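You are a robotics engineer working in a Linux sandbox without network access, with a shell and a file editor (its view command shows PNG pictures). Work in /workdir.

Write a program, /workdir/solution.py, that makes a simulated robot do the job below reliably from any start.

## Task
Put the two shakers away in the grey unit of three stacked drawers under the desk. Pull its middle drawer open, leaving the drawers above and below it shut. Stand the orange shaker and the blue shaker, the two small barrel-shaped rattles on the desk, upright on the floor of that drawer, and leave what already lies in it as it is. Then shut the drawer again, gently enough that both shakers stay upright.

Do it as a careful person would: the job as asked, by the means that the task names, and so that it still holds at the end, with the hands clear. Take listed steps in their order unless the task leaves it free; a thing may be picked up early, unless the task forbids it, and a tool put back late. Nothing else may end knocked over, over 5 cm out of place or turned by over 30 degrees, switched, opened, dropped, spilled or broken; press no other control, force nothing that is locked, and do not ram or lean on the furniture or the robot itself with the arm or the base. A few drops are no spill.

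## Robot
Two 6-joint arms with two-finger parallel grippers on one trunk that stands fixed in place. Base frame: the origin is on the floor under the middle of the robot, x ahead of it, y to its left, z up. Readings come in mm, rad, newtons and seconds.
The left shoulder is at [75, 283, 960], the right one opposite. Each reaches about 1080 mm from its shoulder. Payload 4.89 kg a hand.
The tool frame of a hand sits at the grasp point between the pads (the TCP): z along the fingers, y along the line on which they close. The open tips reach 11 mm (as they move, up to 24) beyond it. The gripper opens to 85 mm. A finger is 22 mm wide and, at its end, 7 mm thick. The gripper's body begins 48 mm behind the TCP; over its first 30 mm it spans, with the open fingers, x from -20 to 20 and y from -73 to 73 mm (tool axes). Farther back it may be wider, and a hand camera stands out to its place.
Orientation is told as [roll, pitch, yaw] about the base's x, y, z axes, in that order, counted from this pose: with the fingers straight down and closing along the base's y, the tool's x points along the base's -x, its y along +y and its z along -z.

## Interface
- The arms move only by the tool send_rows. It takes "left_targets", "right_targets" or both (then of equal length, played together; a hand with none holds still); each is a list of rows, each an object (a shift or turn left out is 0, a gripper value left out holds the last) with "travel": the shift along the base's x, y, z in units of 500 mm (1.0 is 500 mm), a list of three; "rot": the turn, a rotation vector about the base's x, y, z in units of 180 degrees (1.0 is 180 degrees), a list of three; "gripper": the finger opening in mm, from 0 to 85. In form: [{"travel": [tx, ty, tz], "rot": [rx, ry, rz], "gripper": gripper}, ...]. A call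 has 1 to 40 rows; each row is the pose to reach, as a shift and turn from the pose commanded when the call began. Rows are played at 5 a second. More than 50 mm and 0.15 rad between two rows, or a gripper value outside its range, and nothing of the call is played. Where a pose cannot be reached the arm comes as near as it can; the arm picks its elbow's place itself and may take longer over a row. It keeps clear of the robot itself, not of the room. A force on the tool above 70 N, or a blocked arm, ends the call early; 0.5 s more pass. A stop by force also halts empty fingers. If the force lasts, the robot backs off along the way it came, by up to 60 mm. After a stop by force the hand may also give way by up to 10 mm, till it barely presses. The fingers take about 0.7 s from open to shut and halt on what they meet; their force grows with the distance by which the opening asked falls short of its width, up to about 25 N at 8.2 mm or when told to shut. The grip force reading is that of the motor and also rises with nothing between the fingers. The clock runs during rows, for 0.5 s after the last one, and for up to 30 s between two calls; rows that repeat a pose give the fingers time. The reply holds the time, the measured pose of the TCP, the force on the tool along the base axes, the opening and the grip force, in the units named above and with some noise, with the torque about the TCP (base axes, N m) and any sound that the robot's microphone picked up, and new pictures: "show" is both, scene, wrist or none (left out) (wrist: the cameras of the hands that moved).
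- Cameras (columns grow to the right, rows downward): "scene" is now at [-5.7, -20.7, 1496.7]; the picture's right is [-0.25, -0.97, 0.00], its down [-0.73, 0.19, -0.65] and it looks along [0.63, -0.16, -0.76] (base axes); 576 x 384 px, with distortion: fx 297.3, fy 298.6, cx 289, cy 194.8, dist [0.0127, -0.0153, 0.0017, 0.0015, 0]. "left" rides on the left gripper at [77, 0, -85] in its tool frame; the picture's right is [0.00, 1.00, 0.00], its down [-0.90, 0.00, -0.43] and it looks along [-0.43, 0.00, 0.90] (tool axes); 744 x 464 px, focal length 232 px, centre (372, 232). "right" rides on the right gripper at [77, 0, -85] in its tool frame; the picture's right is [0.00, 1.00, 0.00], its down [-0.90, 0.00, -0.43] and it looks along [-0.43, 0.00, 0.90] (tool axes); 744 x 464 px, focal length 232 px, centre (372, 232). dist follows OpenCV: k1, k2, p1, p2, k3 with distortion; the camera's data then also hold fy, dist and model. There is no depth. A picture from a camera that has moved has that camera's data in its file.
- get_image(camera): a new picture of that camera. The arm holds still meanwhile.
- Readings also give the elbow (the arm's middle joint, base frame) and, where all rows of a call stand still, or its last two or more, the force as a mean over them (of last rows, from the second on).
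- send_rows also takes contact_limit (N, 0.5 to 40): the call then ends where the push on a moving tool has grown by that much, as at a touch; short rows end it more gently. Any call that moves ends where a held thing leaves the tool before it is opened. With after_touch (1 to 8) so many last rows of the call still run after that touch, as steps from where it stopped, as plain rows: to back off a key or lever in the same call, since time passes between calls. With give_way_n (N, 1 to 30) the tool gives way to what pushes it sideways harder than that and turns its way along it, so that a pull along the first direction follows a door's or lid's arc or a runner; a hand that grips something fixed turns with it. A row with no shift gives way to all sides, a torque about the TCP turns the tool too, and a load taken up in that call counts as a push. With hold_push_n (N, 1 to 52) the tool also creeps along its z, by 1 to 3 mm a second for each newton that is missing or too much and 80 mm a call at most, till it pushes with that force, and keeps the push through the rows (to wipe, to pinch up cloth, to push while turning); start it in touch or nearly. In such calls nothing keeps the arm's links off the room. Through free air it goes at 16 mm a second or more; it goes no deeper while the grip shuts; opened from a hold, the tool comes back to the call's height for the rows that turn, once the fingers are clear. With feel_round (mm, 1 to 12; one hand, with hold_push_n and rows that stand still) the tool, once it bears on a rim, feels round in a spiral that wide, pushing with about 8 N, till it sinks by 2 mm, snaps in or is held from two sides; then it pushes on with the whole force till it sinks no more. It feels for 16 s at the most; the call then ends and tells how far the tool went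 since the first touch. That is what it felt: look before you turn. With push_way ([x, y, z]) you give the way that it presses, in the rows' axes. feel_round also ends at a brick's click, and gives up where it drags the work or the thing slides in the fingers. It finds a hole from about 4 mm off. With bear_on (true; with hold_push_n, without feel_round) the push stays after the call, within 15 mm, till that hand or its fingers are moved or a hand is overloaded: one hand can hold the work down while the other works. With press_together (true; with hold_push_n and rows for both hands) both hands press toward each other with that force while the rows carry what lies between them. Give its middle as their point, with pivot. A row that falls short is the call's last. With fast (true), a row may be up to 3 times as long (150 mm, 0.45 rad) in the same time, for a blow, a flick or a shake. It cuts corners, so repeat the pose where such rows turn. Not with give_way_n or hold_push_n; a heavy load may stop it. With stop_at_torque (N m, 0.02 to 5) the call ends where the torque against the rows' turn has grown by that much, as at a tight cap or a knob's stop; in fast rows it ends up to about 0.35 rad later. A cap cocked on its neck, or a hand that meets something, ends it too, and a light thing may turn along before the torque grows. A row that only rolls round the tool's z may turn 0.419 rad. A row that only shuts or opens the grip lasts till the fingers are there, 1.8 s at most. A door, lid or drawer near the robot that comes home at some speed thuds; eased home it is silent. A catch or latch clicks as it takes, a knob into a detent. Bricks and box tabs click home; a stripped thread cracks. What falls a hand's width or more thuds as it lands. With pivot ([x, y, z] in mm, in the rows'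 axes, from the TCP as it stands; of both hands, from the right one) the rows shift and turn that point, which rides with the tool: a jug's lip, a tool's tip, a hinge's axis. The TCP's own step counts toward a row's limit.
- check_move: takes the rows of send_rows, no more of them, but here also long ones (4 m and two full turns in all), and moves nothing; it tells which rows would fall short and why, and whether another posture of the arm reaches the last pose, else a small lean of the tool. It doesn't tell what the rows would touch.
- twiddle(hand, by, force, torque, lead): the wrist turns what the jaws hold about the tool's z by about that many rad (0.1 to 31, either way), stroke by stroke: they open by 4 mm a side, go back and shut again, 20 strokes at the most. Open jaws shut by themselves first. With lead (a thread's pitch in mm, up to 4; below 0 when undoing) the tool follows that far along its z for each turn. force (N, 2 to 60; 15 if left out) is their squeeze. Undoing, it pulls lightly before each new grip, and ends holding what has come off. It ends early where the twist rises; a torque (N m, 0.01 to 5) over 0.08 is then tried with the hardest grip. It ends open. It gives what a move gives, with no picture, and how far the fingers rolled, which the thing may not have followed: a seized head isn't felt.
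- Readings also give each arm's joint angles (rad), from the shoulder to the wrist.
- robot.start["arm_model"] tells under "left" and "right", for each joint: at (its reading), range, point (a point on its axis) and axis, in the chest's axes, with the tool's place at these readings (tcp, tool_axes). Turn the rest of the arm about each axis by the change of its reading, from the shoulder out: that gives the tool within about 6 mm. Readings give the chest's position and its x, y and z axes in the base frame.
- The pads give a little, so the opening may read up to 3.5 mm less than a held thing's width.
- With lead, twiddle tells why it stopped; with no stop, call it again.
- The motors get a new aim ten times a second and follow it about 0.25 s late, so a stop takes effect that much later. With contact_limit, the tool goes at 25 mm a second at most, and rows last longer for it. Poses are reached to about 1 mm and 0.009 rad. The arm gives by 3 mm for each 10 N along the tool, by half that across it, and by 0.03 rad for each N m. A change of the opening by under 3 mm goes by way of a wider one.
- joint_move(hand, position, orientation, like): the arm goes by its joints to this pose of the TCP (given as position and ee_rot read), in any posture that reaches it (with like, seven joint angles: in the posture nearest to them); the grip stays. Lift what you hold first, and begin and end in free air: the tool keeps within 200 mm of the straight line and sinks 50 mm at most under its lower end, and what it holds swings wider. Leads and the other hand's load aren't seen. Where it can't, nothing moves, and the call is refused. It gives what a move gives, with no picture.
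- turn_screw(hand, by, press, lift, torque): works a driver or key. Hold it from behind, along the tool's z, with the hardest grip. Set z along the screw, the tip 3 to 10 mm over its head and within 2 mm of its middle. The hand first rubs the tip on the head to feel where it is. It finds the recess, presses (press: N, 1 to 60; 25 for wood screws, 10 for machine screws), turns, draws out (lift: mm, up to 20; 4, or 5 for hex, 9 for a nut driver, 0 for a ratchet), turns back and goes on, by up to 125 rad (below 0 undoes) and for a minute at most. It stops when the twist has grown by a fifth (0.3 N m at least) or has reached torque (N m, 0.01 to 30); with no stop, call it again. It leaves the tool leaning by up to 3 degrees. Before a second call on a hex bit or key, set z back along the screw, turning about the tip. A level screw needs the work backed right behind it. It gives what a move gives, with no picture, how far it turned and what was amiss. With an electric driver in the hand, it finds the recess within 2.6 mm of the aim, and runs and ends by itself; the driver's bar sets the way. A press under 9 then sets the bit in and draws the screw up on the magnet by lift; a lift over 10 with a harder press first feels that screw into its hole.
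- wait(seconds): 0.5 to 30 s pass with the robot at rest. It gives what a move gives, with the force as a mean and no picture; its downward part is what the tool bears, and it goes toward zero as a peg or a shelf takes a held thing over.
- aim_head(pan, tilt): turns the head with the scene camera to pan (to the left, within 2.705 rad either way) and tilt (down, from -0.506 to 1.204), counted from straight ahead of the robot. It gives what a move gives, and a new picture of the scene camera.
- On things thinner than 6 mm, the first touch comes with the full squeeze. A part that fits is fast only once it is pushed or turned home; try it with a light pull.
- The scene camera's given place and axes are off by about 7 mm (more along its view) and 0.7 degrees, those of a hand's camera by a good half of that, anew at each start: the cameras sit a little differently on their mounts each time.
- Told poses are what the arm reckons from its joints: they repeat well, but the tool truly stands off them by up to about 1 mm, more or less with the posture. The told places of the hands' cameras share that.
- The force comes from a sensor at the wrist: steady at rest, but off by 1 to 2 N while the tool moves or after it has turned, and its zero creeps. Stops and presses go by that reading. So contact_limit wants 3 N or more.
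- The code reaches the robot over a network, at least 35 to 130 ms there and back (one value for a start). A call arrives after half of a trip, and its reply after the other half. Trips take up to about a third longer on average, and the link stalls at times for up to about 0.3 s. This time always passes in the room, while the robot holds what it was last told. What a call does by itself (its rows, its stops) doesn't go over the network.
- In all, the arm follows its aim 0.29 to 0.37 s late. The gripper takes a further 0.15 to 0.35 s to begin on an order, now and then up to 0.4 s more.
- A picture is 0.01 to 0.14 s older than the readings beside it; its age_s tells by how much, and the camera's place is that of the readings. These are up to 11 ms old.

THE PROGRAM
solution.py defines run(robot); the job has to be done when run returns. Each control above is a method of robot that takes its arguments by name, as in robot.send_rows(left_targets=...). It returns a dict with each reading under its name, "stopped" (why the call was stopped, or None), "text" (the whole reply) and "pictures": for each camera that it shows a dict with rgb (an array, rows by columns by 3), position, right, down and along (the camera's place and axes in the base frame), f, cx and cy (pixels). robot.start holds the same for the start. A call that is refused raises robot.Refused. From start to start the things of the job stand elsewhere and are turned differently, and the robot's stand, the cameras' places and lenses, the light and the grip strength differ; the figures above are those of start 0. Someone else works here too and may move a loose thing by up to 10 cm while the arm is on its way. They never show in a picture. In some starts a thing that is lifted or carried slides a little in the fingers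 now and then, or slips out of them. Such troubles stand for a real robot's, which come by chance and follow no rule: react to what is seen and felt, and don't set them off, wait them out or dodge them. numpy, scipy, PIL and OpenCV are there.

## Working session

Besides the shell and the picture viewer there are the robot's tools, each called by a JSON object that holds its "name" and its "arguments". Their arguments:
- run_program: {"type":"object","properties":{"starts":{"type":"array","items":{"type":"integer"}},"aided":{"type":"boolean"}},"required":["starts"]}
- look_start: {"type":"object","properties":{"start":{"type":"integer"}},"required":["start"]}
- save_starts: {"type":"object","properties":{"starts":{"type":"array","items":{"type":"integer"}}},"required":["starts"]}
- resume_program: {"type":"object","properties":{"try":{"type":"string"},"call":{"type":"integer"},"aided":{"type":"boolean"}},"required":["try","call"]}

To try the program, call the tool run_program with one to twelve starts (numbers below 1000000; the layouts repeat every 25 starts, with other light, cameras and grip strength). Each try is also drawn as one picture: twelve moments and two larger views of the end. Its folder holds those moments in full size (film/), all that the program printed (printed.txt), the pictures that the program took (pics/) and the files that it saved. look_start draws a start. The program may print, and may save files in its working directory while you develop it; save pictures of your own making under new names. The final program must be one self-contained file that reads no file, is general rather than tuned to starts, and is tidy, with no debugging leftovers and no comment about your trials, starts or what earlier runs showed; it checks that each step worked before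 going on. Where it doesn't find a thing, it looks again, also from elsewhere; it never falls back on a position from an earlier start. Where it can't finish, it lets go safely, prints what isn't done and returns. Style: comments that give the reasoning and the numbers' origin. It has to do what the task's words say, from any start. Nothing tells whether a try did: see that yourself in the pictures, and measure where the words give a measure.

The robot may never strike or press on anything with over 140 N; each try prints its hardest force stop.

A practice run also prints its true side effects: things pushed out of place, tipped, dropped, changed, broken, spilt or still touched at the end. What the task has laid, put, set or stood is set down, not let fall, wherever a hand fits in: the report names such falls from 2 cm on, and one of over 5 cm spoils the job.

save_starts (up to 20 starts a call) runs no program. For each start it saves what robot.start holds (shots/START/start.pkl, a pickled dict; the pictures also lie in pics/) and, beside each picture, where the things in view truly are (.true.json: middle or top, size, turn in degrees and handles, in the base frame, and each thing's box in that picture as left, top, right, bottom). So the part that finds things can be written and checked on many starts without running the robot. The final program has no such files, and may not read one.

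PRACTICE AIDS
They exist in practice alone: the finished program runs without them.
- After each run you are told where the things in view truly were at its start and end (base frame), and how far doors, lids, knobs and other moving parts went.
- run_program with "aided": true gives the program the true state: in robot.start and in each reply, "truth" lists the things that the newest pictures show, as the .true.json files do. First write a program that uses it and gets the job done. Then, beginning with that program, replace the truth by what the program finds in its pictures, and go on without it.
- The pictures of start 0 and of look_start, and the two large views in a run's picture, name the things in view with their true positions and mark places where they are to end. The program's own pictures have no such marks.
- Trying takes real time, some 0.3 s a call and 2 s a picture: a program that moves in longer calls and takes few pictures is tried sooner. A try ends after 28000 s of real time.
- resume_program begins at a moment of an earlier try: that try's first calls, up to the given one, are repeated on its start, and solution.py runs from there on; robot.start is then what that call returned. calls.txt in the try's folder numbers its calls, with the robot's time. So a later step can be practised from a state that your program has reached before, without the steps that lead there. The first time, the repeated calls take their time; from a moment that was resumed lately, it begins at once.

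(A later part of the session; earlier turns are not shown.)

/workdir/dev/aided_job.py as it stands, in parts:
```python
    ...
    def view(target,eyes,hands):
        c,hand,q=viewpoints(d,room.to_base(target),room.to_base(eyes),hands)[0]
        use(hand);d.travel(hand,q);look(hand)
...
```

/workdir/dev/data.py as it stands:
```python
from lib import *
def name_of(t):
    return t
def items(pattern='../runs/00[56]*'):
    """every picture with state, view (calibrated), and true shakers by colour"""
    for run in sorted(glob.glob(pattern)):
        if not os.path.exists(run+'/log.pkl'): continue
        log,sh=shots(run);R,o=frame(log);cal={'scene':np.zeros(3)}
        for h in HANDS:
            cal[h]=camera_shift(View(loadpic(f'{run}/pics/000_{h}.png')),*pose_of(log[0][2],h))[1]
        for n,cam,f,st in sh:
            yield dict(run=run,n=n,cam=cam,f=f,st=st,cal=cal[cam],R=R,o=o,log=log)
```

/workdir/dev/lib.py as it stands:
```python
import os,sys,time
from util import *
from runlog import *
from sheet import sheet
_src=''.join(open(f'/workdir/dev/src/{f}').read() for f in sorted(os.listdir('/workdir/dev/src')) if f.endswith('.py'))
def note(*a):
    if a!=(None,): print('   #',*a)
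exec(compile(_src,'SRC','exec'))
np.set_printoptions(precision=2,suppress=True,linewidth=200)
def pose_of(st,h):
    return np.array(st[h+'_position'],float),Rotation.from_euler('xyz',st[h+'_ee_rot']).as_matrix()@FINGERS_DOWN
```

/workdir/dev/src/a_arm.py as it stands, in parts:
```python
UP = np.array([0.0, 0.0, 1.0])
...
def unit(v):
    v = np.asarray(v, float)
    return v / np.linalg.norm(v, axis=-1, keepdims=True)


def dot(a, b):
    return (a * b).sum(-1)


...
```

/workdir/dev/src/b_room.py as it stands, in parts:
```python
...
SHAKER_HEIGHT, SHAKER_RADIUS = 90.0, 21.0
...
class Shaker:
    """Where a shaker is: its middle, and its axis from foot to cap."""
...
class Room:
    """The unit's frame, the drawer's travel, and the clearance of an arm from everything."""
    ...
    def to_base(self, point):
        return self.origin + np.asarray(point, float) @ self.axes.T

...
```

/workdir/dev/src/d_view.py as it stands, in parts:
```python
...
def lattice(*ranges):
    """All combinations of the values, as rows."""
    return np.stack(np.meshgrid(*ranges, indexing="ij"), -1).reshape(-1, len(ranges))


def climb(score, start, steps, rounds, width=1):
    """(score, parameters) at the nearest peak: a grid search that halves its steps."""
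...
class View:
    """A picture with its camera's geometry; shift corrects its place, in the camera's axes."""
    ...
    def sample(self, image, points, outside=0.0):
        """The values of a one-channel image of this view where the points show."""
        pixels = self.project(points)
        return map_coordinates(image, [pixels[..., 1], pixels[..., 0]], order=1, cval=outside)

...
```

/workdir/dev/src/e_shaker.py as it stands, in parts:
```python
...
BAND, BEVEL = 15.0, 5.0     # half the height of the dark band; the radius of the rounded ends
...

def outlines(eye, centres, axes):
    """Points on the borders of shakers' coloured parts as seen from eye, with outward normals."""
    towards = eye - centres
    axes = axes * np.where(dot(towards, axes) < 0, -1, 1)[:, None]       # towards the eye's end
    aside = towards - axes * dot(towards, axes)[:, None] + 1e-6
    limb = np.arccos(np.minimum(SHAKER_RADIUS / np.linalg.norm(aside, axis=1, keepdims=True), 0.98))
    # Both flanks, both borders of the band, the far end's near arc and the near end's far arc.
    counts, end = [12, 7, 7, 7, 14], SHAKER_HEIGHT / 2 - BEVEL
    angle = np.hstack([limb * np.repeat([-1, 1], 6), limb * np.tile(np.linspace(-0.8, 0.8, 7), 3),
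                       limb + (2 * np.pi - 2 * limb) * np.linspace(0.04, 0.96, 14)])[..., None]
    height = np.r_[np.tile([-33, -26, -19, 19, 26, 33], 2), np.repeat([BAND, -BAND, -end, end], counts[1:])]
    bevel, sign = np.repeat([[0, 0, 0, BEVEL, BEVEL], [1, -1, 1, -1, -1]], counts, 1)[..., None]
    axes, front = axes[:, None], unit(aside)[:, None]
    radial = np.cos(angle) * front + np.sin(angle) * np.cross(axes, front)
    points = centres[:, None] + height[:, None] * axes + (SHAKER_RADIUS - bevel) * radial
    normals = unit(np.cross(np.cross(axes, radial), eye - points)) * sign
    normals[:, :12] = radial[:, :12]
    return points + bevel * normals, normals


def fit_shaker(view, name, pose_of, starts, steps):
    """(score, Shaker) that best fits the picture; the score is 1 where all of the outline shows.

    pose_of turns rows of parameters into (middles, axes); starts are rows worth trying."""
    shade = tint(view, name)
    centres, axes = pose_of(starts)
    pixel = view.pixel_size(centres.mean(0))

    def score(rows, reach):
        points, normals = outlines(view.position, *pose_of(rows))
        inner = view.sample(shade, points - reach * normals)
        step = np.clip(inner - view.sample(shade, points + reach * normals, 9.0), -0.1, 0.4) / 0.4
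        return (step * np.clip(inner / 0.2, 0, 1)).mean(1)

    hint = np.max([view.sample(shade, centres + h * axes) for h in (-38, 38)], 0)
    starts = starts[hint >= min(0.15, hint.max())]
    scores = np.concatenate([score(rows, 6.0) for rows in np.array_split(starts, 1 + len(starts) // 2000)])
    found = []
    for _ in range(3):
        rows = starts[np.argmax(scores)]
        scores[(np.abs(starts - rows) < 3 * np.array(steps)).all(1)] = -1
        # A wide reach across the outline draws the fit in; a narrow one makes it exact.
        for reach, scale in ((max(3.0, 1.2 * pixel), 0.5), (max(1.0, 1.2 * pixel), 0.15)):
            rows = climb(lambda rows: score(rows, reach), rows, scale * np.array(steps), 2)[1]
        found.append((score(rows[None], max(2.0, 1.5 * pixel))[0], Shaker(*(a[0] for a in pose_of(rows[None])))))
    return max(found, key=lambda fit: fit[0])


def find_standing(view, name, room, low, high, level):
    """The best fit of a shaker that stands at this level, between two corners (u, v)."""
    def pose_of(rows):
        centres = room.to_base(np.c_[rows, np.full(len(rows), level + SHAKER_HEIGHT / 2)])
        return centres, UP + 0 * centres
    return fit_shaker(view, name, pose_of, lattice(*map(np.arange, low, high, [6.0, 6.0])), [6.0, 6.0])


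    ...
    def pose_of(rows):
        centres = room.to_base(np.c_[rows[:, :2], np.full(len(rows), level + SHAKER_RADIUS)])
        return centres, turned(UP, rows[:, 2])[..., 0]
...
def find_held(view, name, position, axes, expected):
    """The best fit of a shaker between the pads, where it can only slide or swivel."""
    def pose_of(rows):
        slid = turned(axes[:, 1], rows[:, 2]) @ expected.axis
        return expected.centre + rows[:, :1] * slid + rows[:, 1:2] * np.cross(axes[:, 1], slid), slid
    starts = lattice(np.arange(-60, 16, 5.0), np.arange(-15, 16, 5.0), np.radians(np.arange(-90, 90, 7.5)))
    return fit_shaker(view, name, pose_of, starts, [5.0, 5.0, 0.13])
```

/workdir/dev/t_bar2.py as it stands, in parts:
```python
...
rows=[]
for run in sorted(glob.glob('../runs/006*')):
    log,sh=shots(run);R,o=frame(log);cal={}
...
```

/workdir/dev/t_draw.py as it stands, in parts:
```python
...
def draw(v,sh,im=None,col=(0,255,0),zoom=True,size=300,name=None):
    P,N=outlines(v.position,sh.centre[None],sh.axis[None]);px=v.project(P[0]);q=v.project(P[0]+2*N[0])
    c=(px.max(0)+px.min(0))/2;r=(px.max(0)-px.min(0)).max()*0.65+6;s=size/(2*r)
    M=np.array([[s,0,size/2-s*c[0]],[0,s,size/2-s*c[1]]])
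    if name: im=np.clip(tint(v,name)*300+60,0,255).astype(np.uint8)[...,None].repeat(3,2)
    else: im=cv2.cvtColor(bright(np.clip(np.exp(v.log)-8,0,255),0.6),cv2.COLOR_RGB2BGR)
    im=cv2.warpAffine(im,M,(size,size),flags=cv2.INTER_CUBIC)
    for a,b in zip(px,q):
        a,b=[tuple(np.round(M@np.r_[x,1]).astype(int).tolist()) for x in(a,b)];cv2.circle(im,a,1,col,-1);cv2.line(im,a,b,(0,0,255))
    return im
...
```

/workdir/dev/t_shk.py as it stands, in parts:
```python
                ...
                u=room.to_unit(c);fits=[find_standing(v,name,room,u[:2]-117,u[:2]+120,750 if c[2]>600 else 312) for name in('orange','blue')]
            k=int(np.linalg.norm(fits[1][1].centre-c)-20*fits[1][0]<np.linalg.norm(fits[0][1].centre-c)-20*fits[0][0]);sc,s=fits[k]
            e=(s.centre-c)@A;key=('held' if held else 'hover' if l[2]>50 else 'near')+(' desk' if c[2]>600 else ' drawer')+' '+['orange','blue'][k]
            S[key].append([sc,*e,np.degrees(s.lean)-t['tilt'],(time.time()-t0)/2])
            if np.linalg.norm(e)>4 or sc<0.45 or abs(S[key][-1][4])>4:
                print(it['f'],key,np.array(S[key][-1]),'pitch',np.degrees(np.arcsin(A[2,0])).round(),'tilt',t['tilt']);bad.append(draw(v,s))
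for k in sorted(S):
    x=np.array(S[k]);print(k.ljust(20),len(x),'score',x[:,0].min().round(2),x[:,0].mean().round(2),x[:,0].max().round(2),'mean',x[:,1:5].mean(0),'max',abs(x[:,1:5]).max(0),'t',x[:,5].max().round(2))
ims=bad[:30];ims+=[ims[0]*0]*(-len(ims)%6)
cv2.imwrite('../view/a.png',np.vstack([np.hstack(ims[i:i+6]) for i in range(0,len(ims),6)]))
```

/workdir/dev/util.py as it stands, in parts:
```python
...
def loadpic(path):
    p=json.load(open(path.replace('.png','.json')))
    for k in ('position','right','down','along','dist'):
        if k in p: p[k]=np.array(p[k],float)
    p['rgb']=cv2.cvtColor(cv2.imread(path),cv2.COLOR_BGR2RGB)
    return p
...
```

View /workdir/view/a.png

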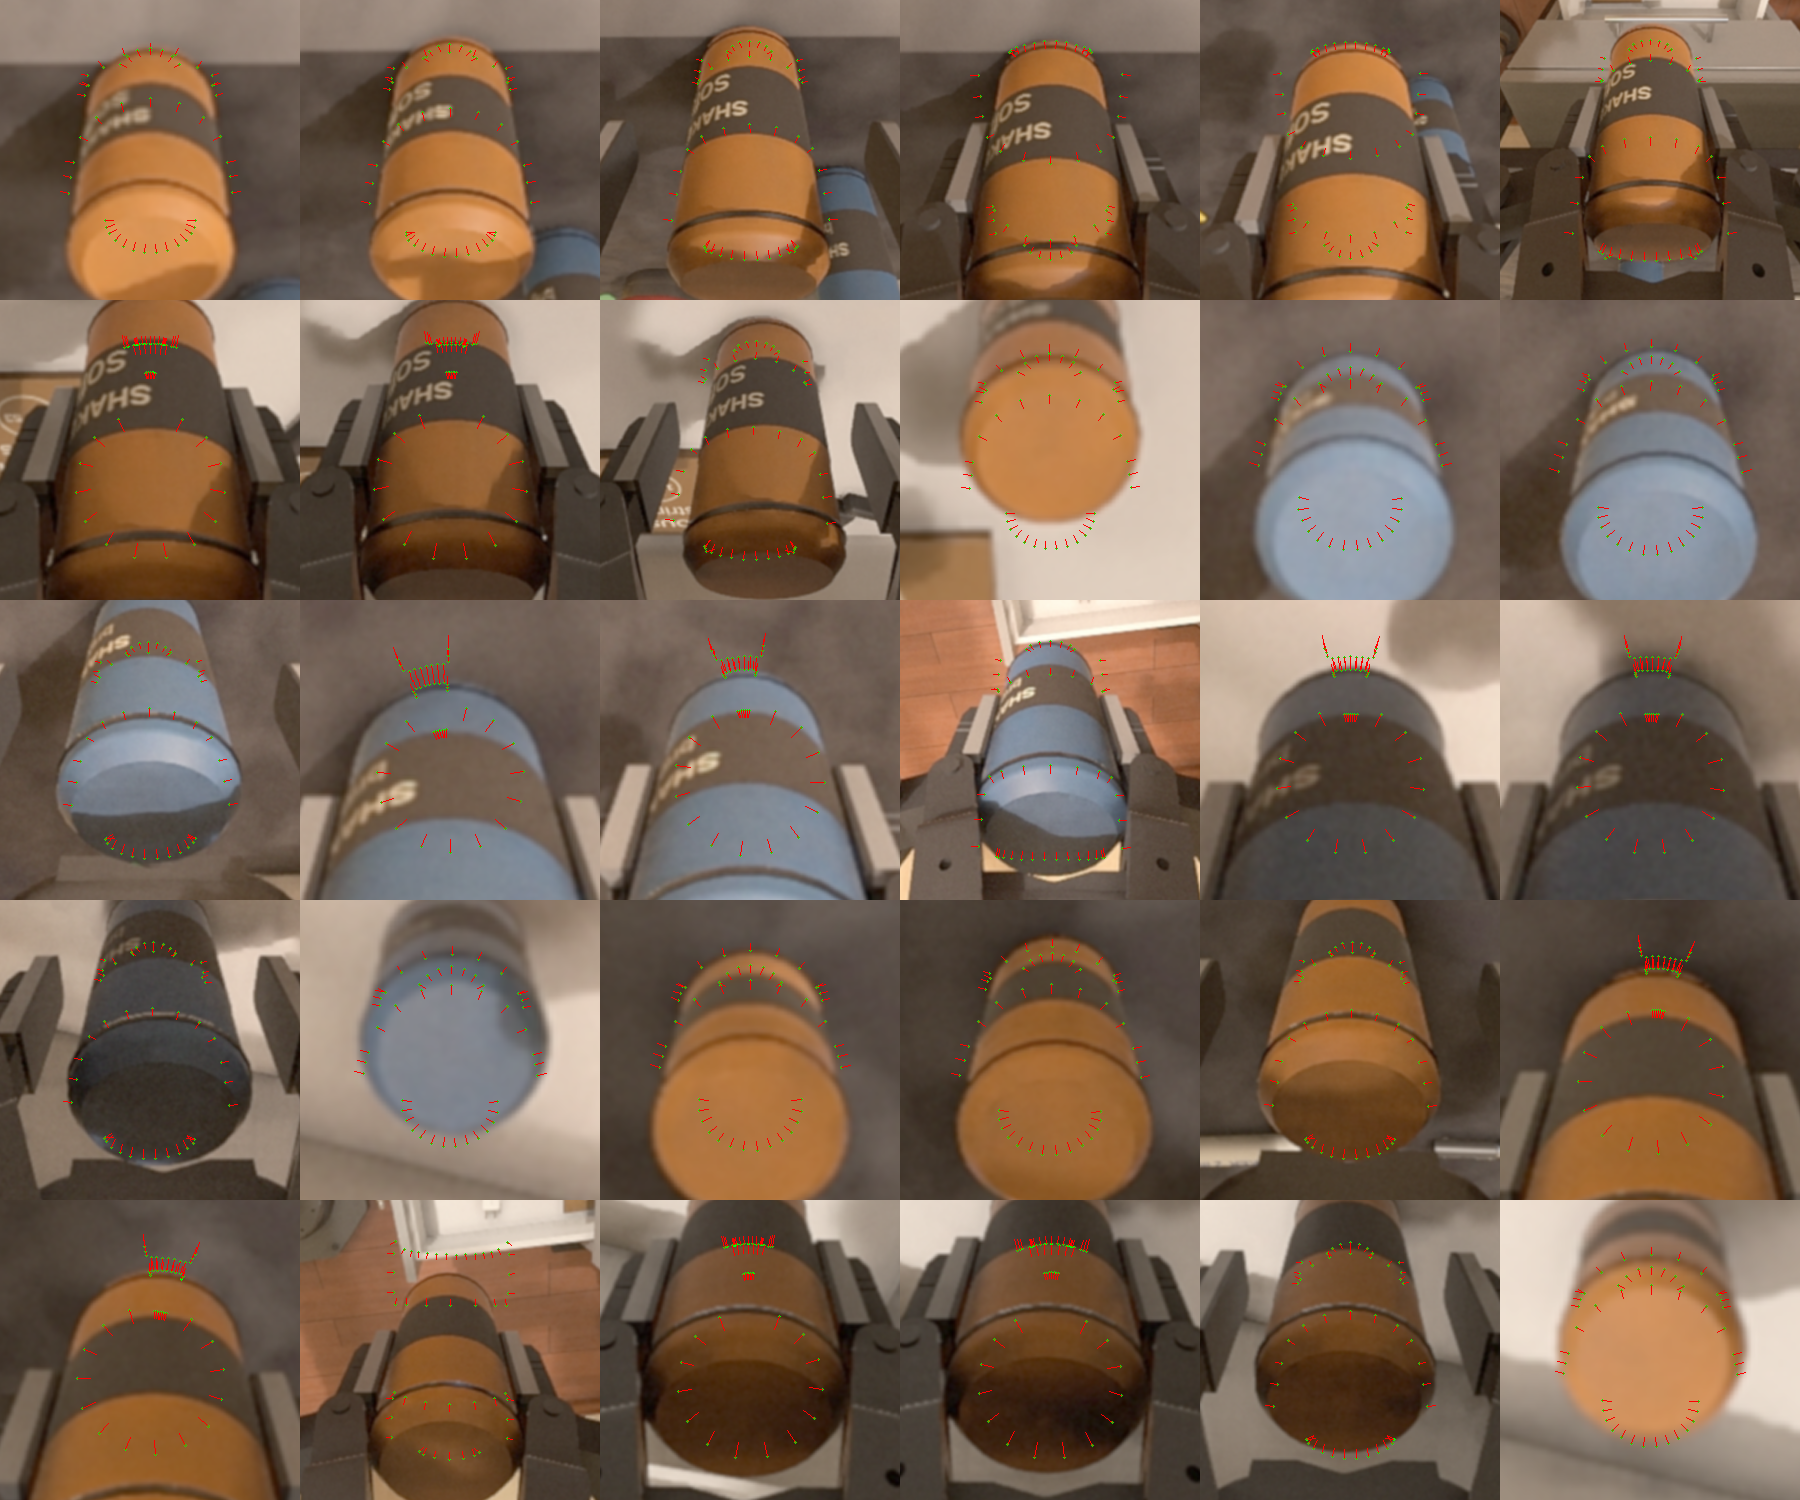

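```bash
cd /workdir/dev && python3 - <<'EOF'
s=open('src/e_shaker.py').read()
a=s.index('def outlines');b=s.index('def fit_shaker')
s=s[:a]+'''def outlines(eye, centres, axes):
    """Where shakers' coloured parts end as seen from eye: points, outward normals, lengths."""
    towards = eye - centres
    axes = axes * np.where(dot(towards, axes) < 0, -1, 1)[:, None]       # towards the eye's end
    aside = towards - axes * dot(towards, axes)[:, None] + 1e-6
    limb = np.arccos(np.minimum(SHAKER_RADIUS / np.linalg.norm(aside, axis=1, keepdims=True), 0.999))
    # Both flanks, both borders of the band, the far end's near arc and the near end's far arc.
    counts, end = [12, 7, 7, 7, 14], SHAKER_HEIGHT / 2 - BEVEL
    angle = np.hstack([limb * np.repeat([-1, 1], 6), limb * np.tile(np.linspace(-0.8, 0.8, 7), 3),
                       limb + (2 * np.pi - 2 * limb) * np.linspace(0.04, 0.96, 14)])[..., None]
    height = np.r_[np.tile([-33, -26, -19, 19, 26, 33], 2), np.repeat([BAND, -BAND, -end, end], counts[1:])]
    bevel, sign = np.repeat([[0, 0, 0, BEVEL, BEVEL], [1, 1, -1, 1, 1]], counts, 1)[..., None]
    axes, front = axes[:, None], unit(aside)[:, None]
    radial = np.cos(angle) * front + np.sin(angle) * np.cross(axes, front)
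    points = centres[:, None] + height[:, None] * axes + (SHAKER_RADIUS - bevel) * radial
    pieces = np.cross(axes, radial) * SHAKER_RADIUS * np.repeat(
        np.hstack([limb, 2 * limb / 7, (np.pi - limb) / 7]), [12, 21, 14], 1)[..., None]
    pieces[:, :12] = 7 * axes * np.repeat([1, -1], 6)[:, None]
    rays = eye - points
    seen = sign * np.cross(pieces, rays) / dot(rays, rays)[..., None]
    return points + bevel * unit(seen), unit(seen), np.linalg.norm(seen, axis=-1)


'''+s[b:]
s=s.replace("points, normals = outlines(view","points, normals, lengths = outlines(view").replace("return (step * np.clip(inner / 0.2, 0, 1)).mean(1)","return np.average(step * np.clip(inner / 0.2, 0, 1), 1, lengths)")
open('src/e_shaker.py','w').write(s)
s=open('t_draw.py').read().replace("P,N=outlines","P,N,_=outlines");open('t_draw.py','w').write(s)
s=open('t_shk.py').read().replace("print(it['f'],key","len(bad)<18 and print(it['f'][8:],key").replace("bad[:30]","bad[:18]");open('t_shk.py','w').write(s)
EOF
python3 - <<'EOF'
from lib import *
P,N,L=outlines(np.array([200.,0,100]),np.zeros((1,3)),UP[None]);print(np.c_[P[0],N[0],L[0]*100][[0,6,15,22,29,40]])
EOF
```

```text
[[  2.21 -20.88 -33.    -0.1    0.99   0.     2.43]
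 [  2.2   20.88 -33.    -0.1   -0.99   0.     2.43]
 [ 21.     0.    15.     0.43   0.    -0.9    4.44]
 [ 21.     0.   -15.    -0.54  -0.     0.84   4.13]
 [ 19.03   0.   -43.98   0.61   0.    -0.8    3.8 ]
 [-17.22  -2.05  44.82  -0.27  -0.03   0.96   2.23]]
```

```bash
cd /workdir/dev && sed -i 's/pieces\[:, :12\] = 7 \* axes \* np.repeat(\[1, -1\], 6)/pieces[:, :12] = 7 * axes * np.repeat([-1, 1], 6)/' src/e_shaker.py && python3 t_shk.py
```

```text
005_start2/pics/036_right.png held desk orange [ 0.83 -6.09 -0.21 15.92  6.43  0.04] pitch -12.0 tilt 0
005_start2/pics/038_right.png held desk orange [ 0.84 -4.66 -0.14 14.53  6.43  0.04] pitch -12.0 tilt 0
005_start2/pics/041_right.png held desk orange [ 0.85 -6.55  0.17 16.29  6.01  0.03] pitch -12.0 tilt 0
005_start2/pics/043_right.png held drawer orange [  0.82 -30.24   0.05   9.16  51.76   0.04] pitch -12.0 tilt 0
005_start2/pics/046_right.png held drawer orange [  0.8  -37.46  -0.07  18.95  52.5    0.04] pitch -12.0 tilt 0
005_start2/pics/052_right.png hover drawer orange [ 0.54  4.25  0.16 -0.91  0.    0.01] pitch -12.0 tilt 0
005_start2/pics/065_left.png held desk blue [  0.76 -17.83  -0.18  -9.79  48.03   0.04] pitch -0.0 tilt 0
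005_start2/pics/067_left.png held desk blue [  0.88 -10.05   0.31  -2.74  33.78   0.04] pitch -0.0 tilt 0
005_start2/pics/070_left.png held desk blue [  0.68 -11.96  -0.41   0.4   32.61   0.04] pitch 0.0 tilt 0
005_start2/pics/072_left.png held drawer orange [ 0.01 -9.22  0.4  -2.75 35.4   0.03] pitch 0.0 tilt 0
005_start2/pics/075_left.png held drawer blue [  0.53 -12.46  -0.14   0.69  33.03   0.04] pitch -0.0 tilt 0
005_start4/pics/035_left.png held desk orange [  0.76 -25.68   0.44  -2.47  54.92   0.04] pitch -0.0 tilt 0
005_start4/pics/038_left.png held desk orange [  0.74 -24.66   0.24   1.16  48.4    0.05] pitch 0.0 tilt 0
005_start4/pics/040_left.png held desk orange [  0.62 -23.66   1.08   2.63  45.35   0.04] pitch 0.0 tilt 1
005_start4/pics/043_left.png held drawer orange [  0.62 -32.64  -0.43  10.63  51.7    0.04] pitch 0.0 tilt 0
005_start4/pics/045_left.png held drawer orange [  0.5  -20.01   0.55  11.68  33.22   0.04] pitch -0.0 tilt 0
005_start4/pics/047_left.png near drawer orange [ 0.41  1.62  0.9  -0.01  0.    0.02] pitch -0.0 tilt 0
005_start4/pics/051_left.png hover drawer orange [ 0.41  1.97 -0.4  -0.01  0.    0.02] pitch -0.0 tilt 0
held desk blue       26 score 0.66 0.79 0.99 mean [-7.8  -0.11  1.11 23.33] max [22.94  2.34 20.23 55.66] t 0.05
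held desk orange     28 score 0.62 0.81 0.92 mean [-11.22  -0.04   5.01  22.86] max [31.39  2.02 19.78 55.22] t 0.05
held drawer blue     19 score 0.05 0.51 0.99 mean [-7.68 -0.24 -7.73 28.46] max [27.09  1.19 32.14 66.09] t 0.04
held drawer orange   9 score 0.01 0.61 0.82 mean [-20.37   0.12   7.4   37.01] max [37.46  0.55 18.95 52.5 ] t 0.05
hover desk blue      14 score 0.75 0.84 0.92 mean [ 1.69 -0.16 -0.2   0.  ] max [3.47 2.83 2.15 0.  ] t 0.02
hover desk orange    16 score 0.75 0.82 0.91 mean [ 1.87 -0.37 -0.08  0.  ] max [3.   1.95 0.74 0.  ] t 0.02
hover drawer blue    11 score 0.48 0.65 0.94 mean [ 1.21 -0.03 -0.33  0.  ] max [2.93 1.92 1.81 0.  ] t 0.02
hover drawer orange  12 score 0.4 0.46 0.58 mean [ 1.86 -0.42 -0.22  0.  ] max [4.25 3.03 1.36 0.  ] t 0.02
near desk blue       12 score 0.58 0.74 0.94 mean [ 1.36 -0.34 -0.17  0.  ] max [3.62 2.55 2.26 0.  ] t 0.02
near desk orange     13 score 0.69 0.86 0.92 mean [ 1.67 -0.12 -0.02  0.  ] max [3.9  1.89 0.57 0.  ] t 0.02
near drawer blue     12 score 0.43 0.69 0.96 mean [ 1.02 -0.14 -0.23  0.  ] max [3.95 1.77 2.45 0.  ] t 0.02
near drawer orange   12 score 0.31 0.46 0.6 mean [ 1.91 -0.35 -0.22  0.  ] max [3.98 2.68 2.11 0.  ] t 0.02
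scene noneorange     13 score 0.18 0.33 0.44 mean [142.89  95.45   0.     0.  ] max [316.55 503.04   0.     0.  ] t 0.04
scene okblue         26 score 0.84 0.87 0.9 mean [7.46 5.15 0.   0.  ] max [38.74 18.9   0.    0.  ] t 0.14
scene okorange       13 score 0.62 0.75 0.84 mean [6.65 5.56 0.   0.  ] max [44.45 19.05  0.    0.  ] t 0.05
```

View /workdir/view/a.png

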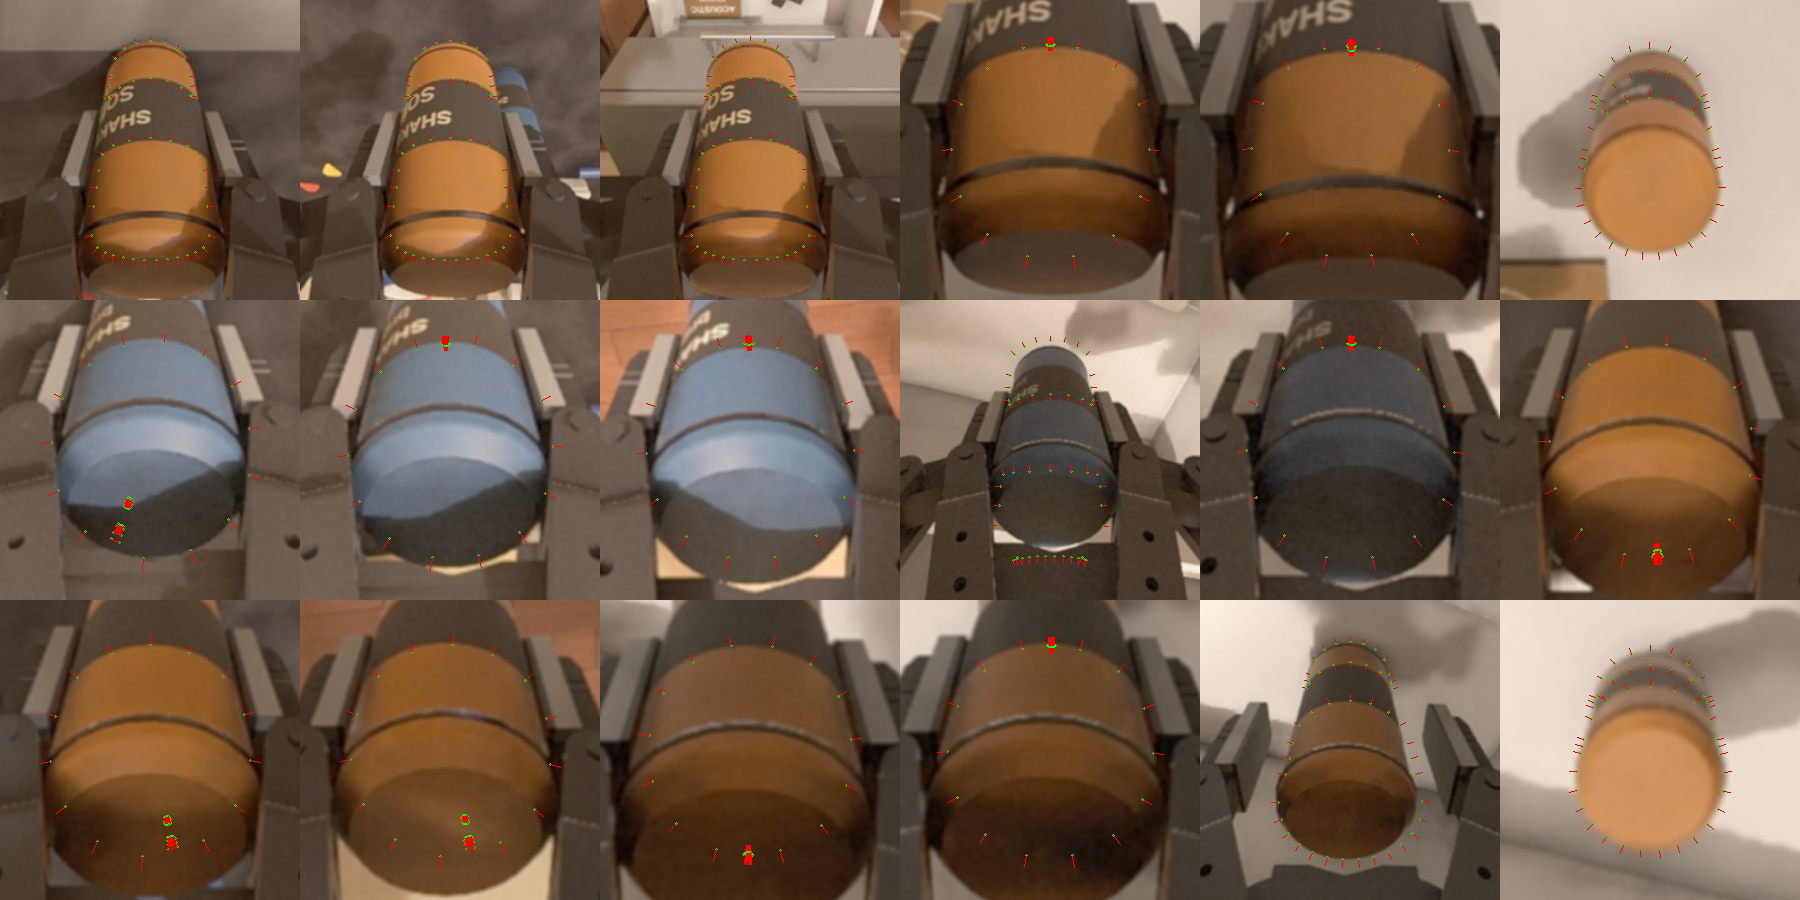

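```bash
cd /workdir/dev && python3 - <<'EOF'
s=open('src/e_shaker.py').read()
a=s.index('    def score(rows, reach):');b=s.index('def find_standing')
s=s[:a]+'''    def match(rows, reach):
        points, normals, lengths = outlines(view.position, *pose_of(rows))
        inner = view.sample(shade, points - reach * normals)
        step = np.clip(inner - view.sample(shade, points + reach * normals, 9.0), -0.1, 0.4) / 0.4
        return (step * np.clip(inner / 0.2, 0, 1) * lengths).sum(1), lengths.sum(1)

    def merit(rows, reach):
        # Seen end-on, half a shaker passes for a whole one: so more outline counts for more.
        shown, whole = match(rows, reach)
        return shown / whole ** 0.3

    hint = np.max([view.sample(shade, centres + h * axes) for h in (-30, 30)], 0)
    starts = starts[hint >= min(0.12, hint.max())]
    merits = np.concatenate([merit(rows, 5.0) for rows in np.array_split(starts, 1 + len(starts) // 2000)])
    found = []
    for _ in range(4):
        rows = starts[np.argmax(merits)]
        merits[(np.abs(starts - rows) < 2.5 * np.array(steps)).all(1)] = -1
        # A wide reach across the outline draws the fit in; a narrow one makes it exact.
        for reach, scale in ((max(3.0, 1.2 * pixel), 0.5), (max(1.0, 1.2 * pixel), 0.15)):
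            rows = climb(lambda rows: merit(rows, reach), rows, scale * np.array(steps), 2)[1]
        found.append(rows)
    found, reach = np.array(found), max(2.0, 1.5 * pixel)
    best = found[[np.argmax(merit(found, reach))]]
    return np.divide(*match(best, reach))[0], Shaker(*(a[0] for a in pose_of(best)))


'''+s[b:]
open('src/e_shaker.py','w').write(s)
s=open('t_shk.py').read()
s=s.replace("k=int(np.linalg.norm(fits[1][1].centre-c)-20*fits[1][0]<np.linalg.norm(fits[0][1].centre-c)-20*fits[0][0])","k=int(np.mean(v.sample(v.log[...,0]-v.log[...,2],c+np.outer([-28,25,30,35,44],UP)))<0.65)")
s=s.replace("np.linalg.norm(e)>4 or sc<0.45","np.linalg.norm(e)>5 or sc<0.3")
open('t_shk.py','w').write(s)
EOF
python3 t_shk.py
```

```text
005_start2/pics/038_right.png held desk orange [ 0.82 -2.58 -0.14 10.43  4.33  0.05] pitch -12.0 tilt 0
005_start2/pics/043_right.png held drawer orange [ 0.86 -6.4   0.03 16.02  5.74  0.05] pitch -12.0 tilt 0
005_start2/pics/046_right.png held drawer orange [ 0.6  -4.76 -0.07 15.31  7.63  0.05] pitch -12.0 tilt 0
005_start2/pics/072_left.png held drawer blue [ 0.58 -8.39  0.41 -6.06 31.86  0.04] pitch 0.0 tilt 0
005_start4/pics/040_left.png held desk orange [ 0.54  4.67  0.87 -5.45  0.49  0.05] pitch 0.0 tilt 1
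005_start4/pics/066_right.png held desk blue [ 0.74 -6.02  0.24 15.41  5.27  0.05] pitch -12.0 tilt 0
005_start4/pics/068_right.png held desk blue [ 0.62  3.68 -0.11 -7.13  6.01  0.05] pitch -12.0 tilt 0
005_start4/pics/071_right.png held drawer blue [ 0.55  4.94 -0.26 -9.28  6.75  0.04] pitch -12.0 tilt 0
005_start4/pics/073_right.png held drawer blue [ 0.52  4.95 -0.19 -9.19  6.76  0.04] pitch -12.0 tilt 0
006_start0/pics/060_left.png held drawer blue [ 0.56  4.15 -1.19 -8.44  8.99  0.04] pitch -32.0 tilt 0
006_start11/pics/033_left.png held desk orange [ 0.9  -5.26 -0.3  13.84  9.09  0.05] pitch -32.0 tilt 0
006_start11/pics/035_left.png held desk orange [ 0.92 -3.93 -0.56 12.88 10.11  0.04] pitch -32.0 tilt 0
006_start11/pics/038_left.png held drawer orange [ 0.69 -2.88  0.36 10.66 11.22  0.04] pitch -32.0 tilt 0
006_start11/pics/058_left.png held desk blue [ 0.62  3.54  0.07 -3.8   2.98  0.04] pitch 0.0 tilt 0
006_start11/pics/061_left.png held drawer blue [  0.66 -14.3    0.65  -6.22  41.6    0.05] pitch -0.0 tilt 0
006_start14/pics/055_right.png held desk blue [ 0.56  3.8   0.09 -7.16  2.66  0.05] pitch -12.0 tilt 0
006_start14/pics/061_right.png held drawer blue [  0.64 -16.45  -0.01  -4.94  48.54   0.04] pitch -12.0 tilt 0
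006_start18/pics/033_left.png held desk orange [ 0.71  3.62 -0.55 -3.62  0.98  0.05] pitch -0.0 tilt 0
held desk blue       26 score 0.56 0.76 0.98 mean [ 0.75 -0.12  0.81  3.65] max [ 8.53  2.34 15.41 11.65] t 0.06
held desk orange     28 score 0.54 0.8 0.92 mean [ 0.61 -0.06  2.02  2.13] max [ 5.26  2.04 13.84 10.11] t 0.06
held drawer blue     14 score 0.52 0.67 0.95 mean [-1.41 -0.07 -3.88 15.08] max [16.45  1.19 14.93 48.54] t 0.07
held drawer orange   14 score 0.37 0.61 0.86 mean [-6.46 -0.18  4.08  9.93] max [43.8   0.94 16.02 57.88] t 0.05
hover desk blue      14 score 0.75 0.84 0.92 mean [ 1.72 -0.16 -0.21  0.  ] max [3.47 2.83 2.15 0.  ] t 0.02
hover desk orange    16 score 0.75 0.82 0.91 mean [ 1.87 -0.37 -0.08  0.  ] max [3.   1.95 0.74 0.  ] t 0.03
hover drawer blue    11 score 0.48 0.65 0.94 mean [ 1.2  -0.02 -0.33  0.  ] max [2.93 1.92 1.81 0.  ] t 0.02
hover drawer orange  12 score 0.4 0.46 0.58 mean [ 1.86 -0.42 -0.22  0.  ] max [4.25 3.03 1.36 0.  ] t 0.03
near desk blue       12 score 0.57 0.74 0.95 mean [ 1.34 -0.23 -0.21  0.  ] max [3.54 2.1  2.21 0.  ] t 0.03
near desk orange     13 score 0.69 0.86 0.92 mean [ 1.71 -0.1  -0.04  0.  ] max [3.9  1.89 0.57 0.  ] t 0.02
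near drawer blue     12 score 0.43 0.68 0.96 mean [ 1.04 -0.2  -0.23  0.  ] max [3.94 1.77 2.44 0.  ] t 0.03
near drawer orange   12 score 0.31 0.46 0.59 mean [ 1.9  -0.32 -0.21  0.  ] max [3.98 2.68 2.11 0.  ] t 0.03
scene noneorange     13 score 0.18 0.33 0.44 mean [137.51  96.94   0.     0.  ] max [304.19 524.89   0.     0.  ] t 0.05
scene okblue         26 score 0.84 0.87 0.9 mean [7.31 5.14 0.   0.  ] max [38.74 18.9   0.    0.  ] t 0.16
scene okorange       13 score 0.62 0.75 0.84 mean [6.08 5.67 0.   0.  ] max [32.34 27.    0.    0.  ] t 0.06
```

View /workdir/view/a.png

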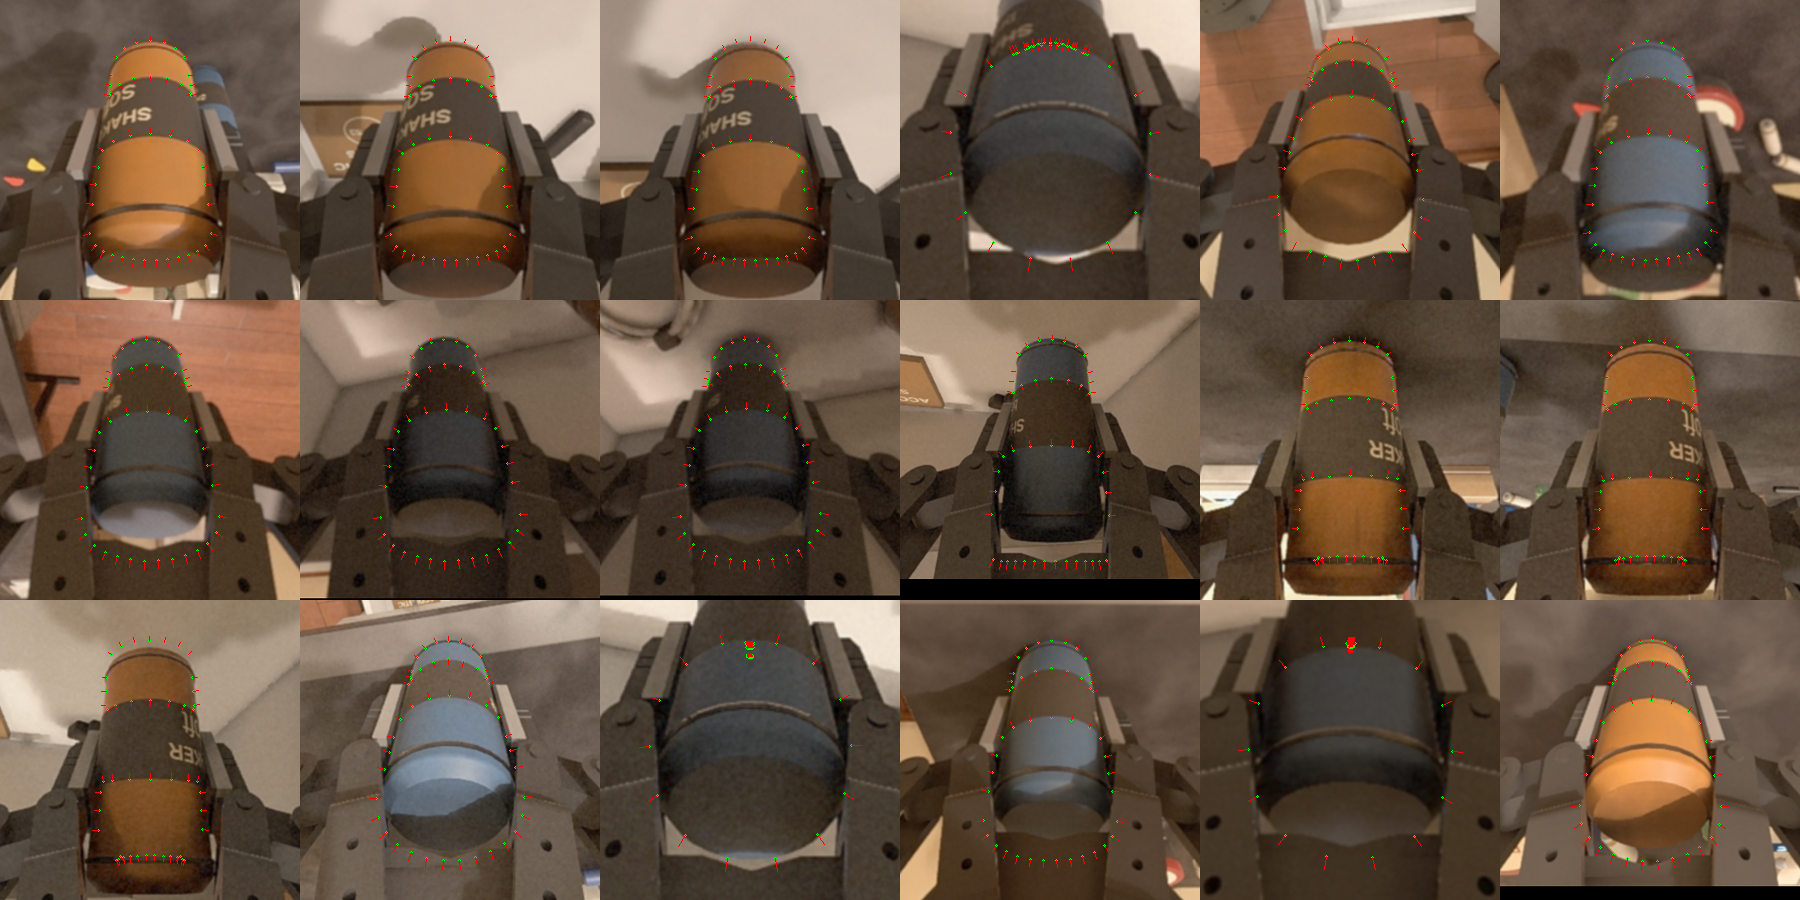

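```bash
cd /workdir/dev && cat > t_held.py <<'EOF'
from data import *
from t_draw import draw
rows=[]
for it in items():
    if it['cam']=='scene': continue
    st=it['st'];pos,A=pose_of(st,it['cam'])
    for t in [t for t in st['truth'] if t['name']=='shaker']:
        c=np.array(t['centre']);l=(c-pos)@A
        if abs(l[1])<5 and np.linalg.norm(l)<70 and 30<st[it['cam']+'_width']<50:
            v=View(loadpic(it['f']),it['cal'])
            name=['orange','blue'][int(np.mean(v.sample(v.log[...,0]-v.log[...,2],c+np.outer([-28,25,30,35,44],UP)))<0.65)]
            c0=pos-10*UP;side=np.cross(A[:,1],UP)
            s1,f1=fit_shaker(v,name,lambda r:(c0+r[:,:1]*UP,UP+0*r[:,:1]),lattice(np.arange(-60,12,4.)),[4.])
            s2,f2=fit_shaker(v,name,lambda r:(c0+r[:,:1]*UP+r[:,1:]*side,UP+0*r[:,:1]),lattice(np.arange(-60,12,4.),np.arange(-12,13,4.)),[4.,4.])
            s3,f3=find_held(v,name,pos,A,Shaker(c0))
            rows.append([np.degrees(np.arcsin(A[2,0])),c[2],(c-c0)[2],(c-c0)@side,s1,(f1.centre-c)[2],s2,(f2.centre-c)[2],(f2.centre-c)@side,s3,np.degrees(f3.lean)])
r=np.array(rows);print(len(r),'1dof err',np.percentile(r[:,5],[0,5,50,95,100]),'score',np.percentile(r[:,4],[0,5,50]));print('2dof',np.percentile(r[:,7],[0,5,50,95,100]),np.percentile(r[:,8],[0,5,50,95,100]),np.percentile(r[:,6],[0,5,50]))
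print(r[(abs(r[:,5])>5)|(r[:,4]<0.35)|(abs(r[:,2])>8)|(abs(r[:,7])>6)])
EOF
python3 t_held.py
```

```text
82 1dof err [-20.7   -3.9   -1.6    2.45   6.7 ] score [0.36 0.41 0.67]
2dof [-18.7   -5.99  -1.45   3.1    4.4 ] [-4.74 -3.9  -0.38  5.95 12.78] [0.37 0.44 0.73]
[[-12.03 416.    -0.2    0.     0.63  -2.7    0.66 -10.7    6.     0.86   5.74]
 [-12.03 357.     0.     0.5    0.53  -2.2    0.59  -9.4    4.9    0.6    7.63]
 [-12.09 915.    -0.5    0.72   0.66  -0.9    0.53 -18.7   12.78   0.62   6.01]
 [  0.29 815.     0.    -0.5    0.83  -2.5    0.73  -6.8    2.     0.82   0.74]
 [  0.29 803.   -12.3   -0.58   0.88  -2.3    0.89  -1.3   -0.02   0.88   2.79]
 [ -0.11 379.   -13.7    1.27   0.48  -0.4    0.46  -3.2    1.83   0.53  58.88]
 [ 47.67 357.   -35.8   -1.45   0.62   5.     0.96   0.4   -1.05   0.95   3.96]
 [ 39.88 815.    -0.6   -0.74   0.54   6.7    0.89   0.2   -0.96   0.98  11.22]
 [ -0.17 795.   -20.3   -5.73   0.6  -20.7    0.89  -2.3   -1.37   0.89   1.12]
 [ -0.23 372.   -20.2   -7.93   0.41 -10.1    0.46  -4.8    1.73   0.84  48.4 ]
 [-31.57 809.    -6.     1.44   0.39  -6.     0.66  -4.8    0.96   0.68   5.08]]
```

```bash
cd /workdir/dev && cat > t_floor.py <<'EOF'
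from data import *
ims=[]
for run in sorted(glob.glob('../runs/006*'))[:8]:
    its=list(items(run));row=[]
    for it in its[3:5]:
        st=it['st'];R,o=it['R'],it['o'];room=Room(o[0],o[1],np.arctan2(R[1,0],R[0,0]))
        pulled=[t['now'] for t in st['truth'] if t['name']=='middle drawer unit drawer'][0]
        v=View(loadpic(it['f']),it['cal'])
        u=np.arange(50,480,1.5);w=np.arange(-185,186,1.5)
        P=room.to_base(lattice(u-pulled,w,[312.])).reshape(len(u),len(w),3)
        L=v.sample(v.light,P)
        rgb=np.stack([v.sample(v.log[...,k],P) for k in(2,1,0)],-1)
        thin=v.sample(cv2.morphologyEx(v.light,cv2.MORPH_BLACKHAT,np.ones((5,5),np.uint8)),P)
        row+=[np.clip(np.exp(rgb)-8,0,255).astype(np.uint8),np.clip(thin*1500,0,255).astype(np.uint8)[...,None].repeat(3,2)]
    ims.append(np.hstack(row))
cv2.imwrite('../view/a.png',np.vstack([np.hstack(ims[i:i+2]) for i in range(0,8,2)]))
EOF
python3 t_floor.py
```

```text
(no output)
```

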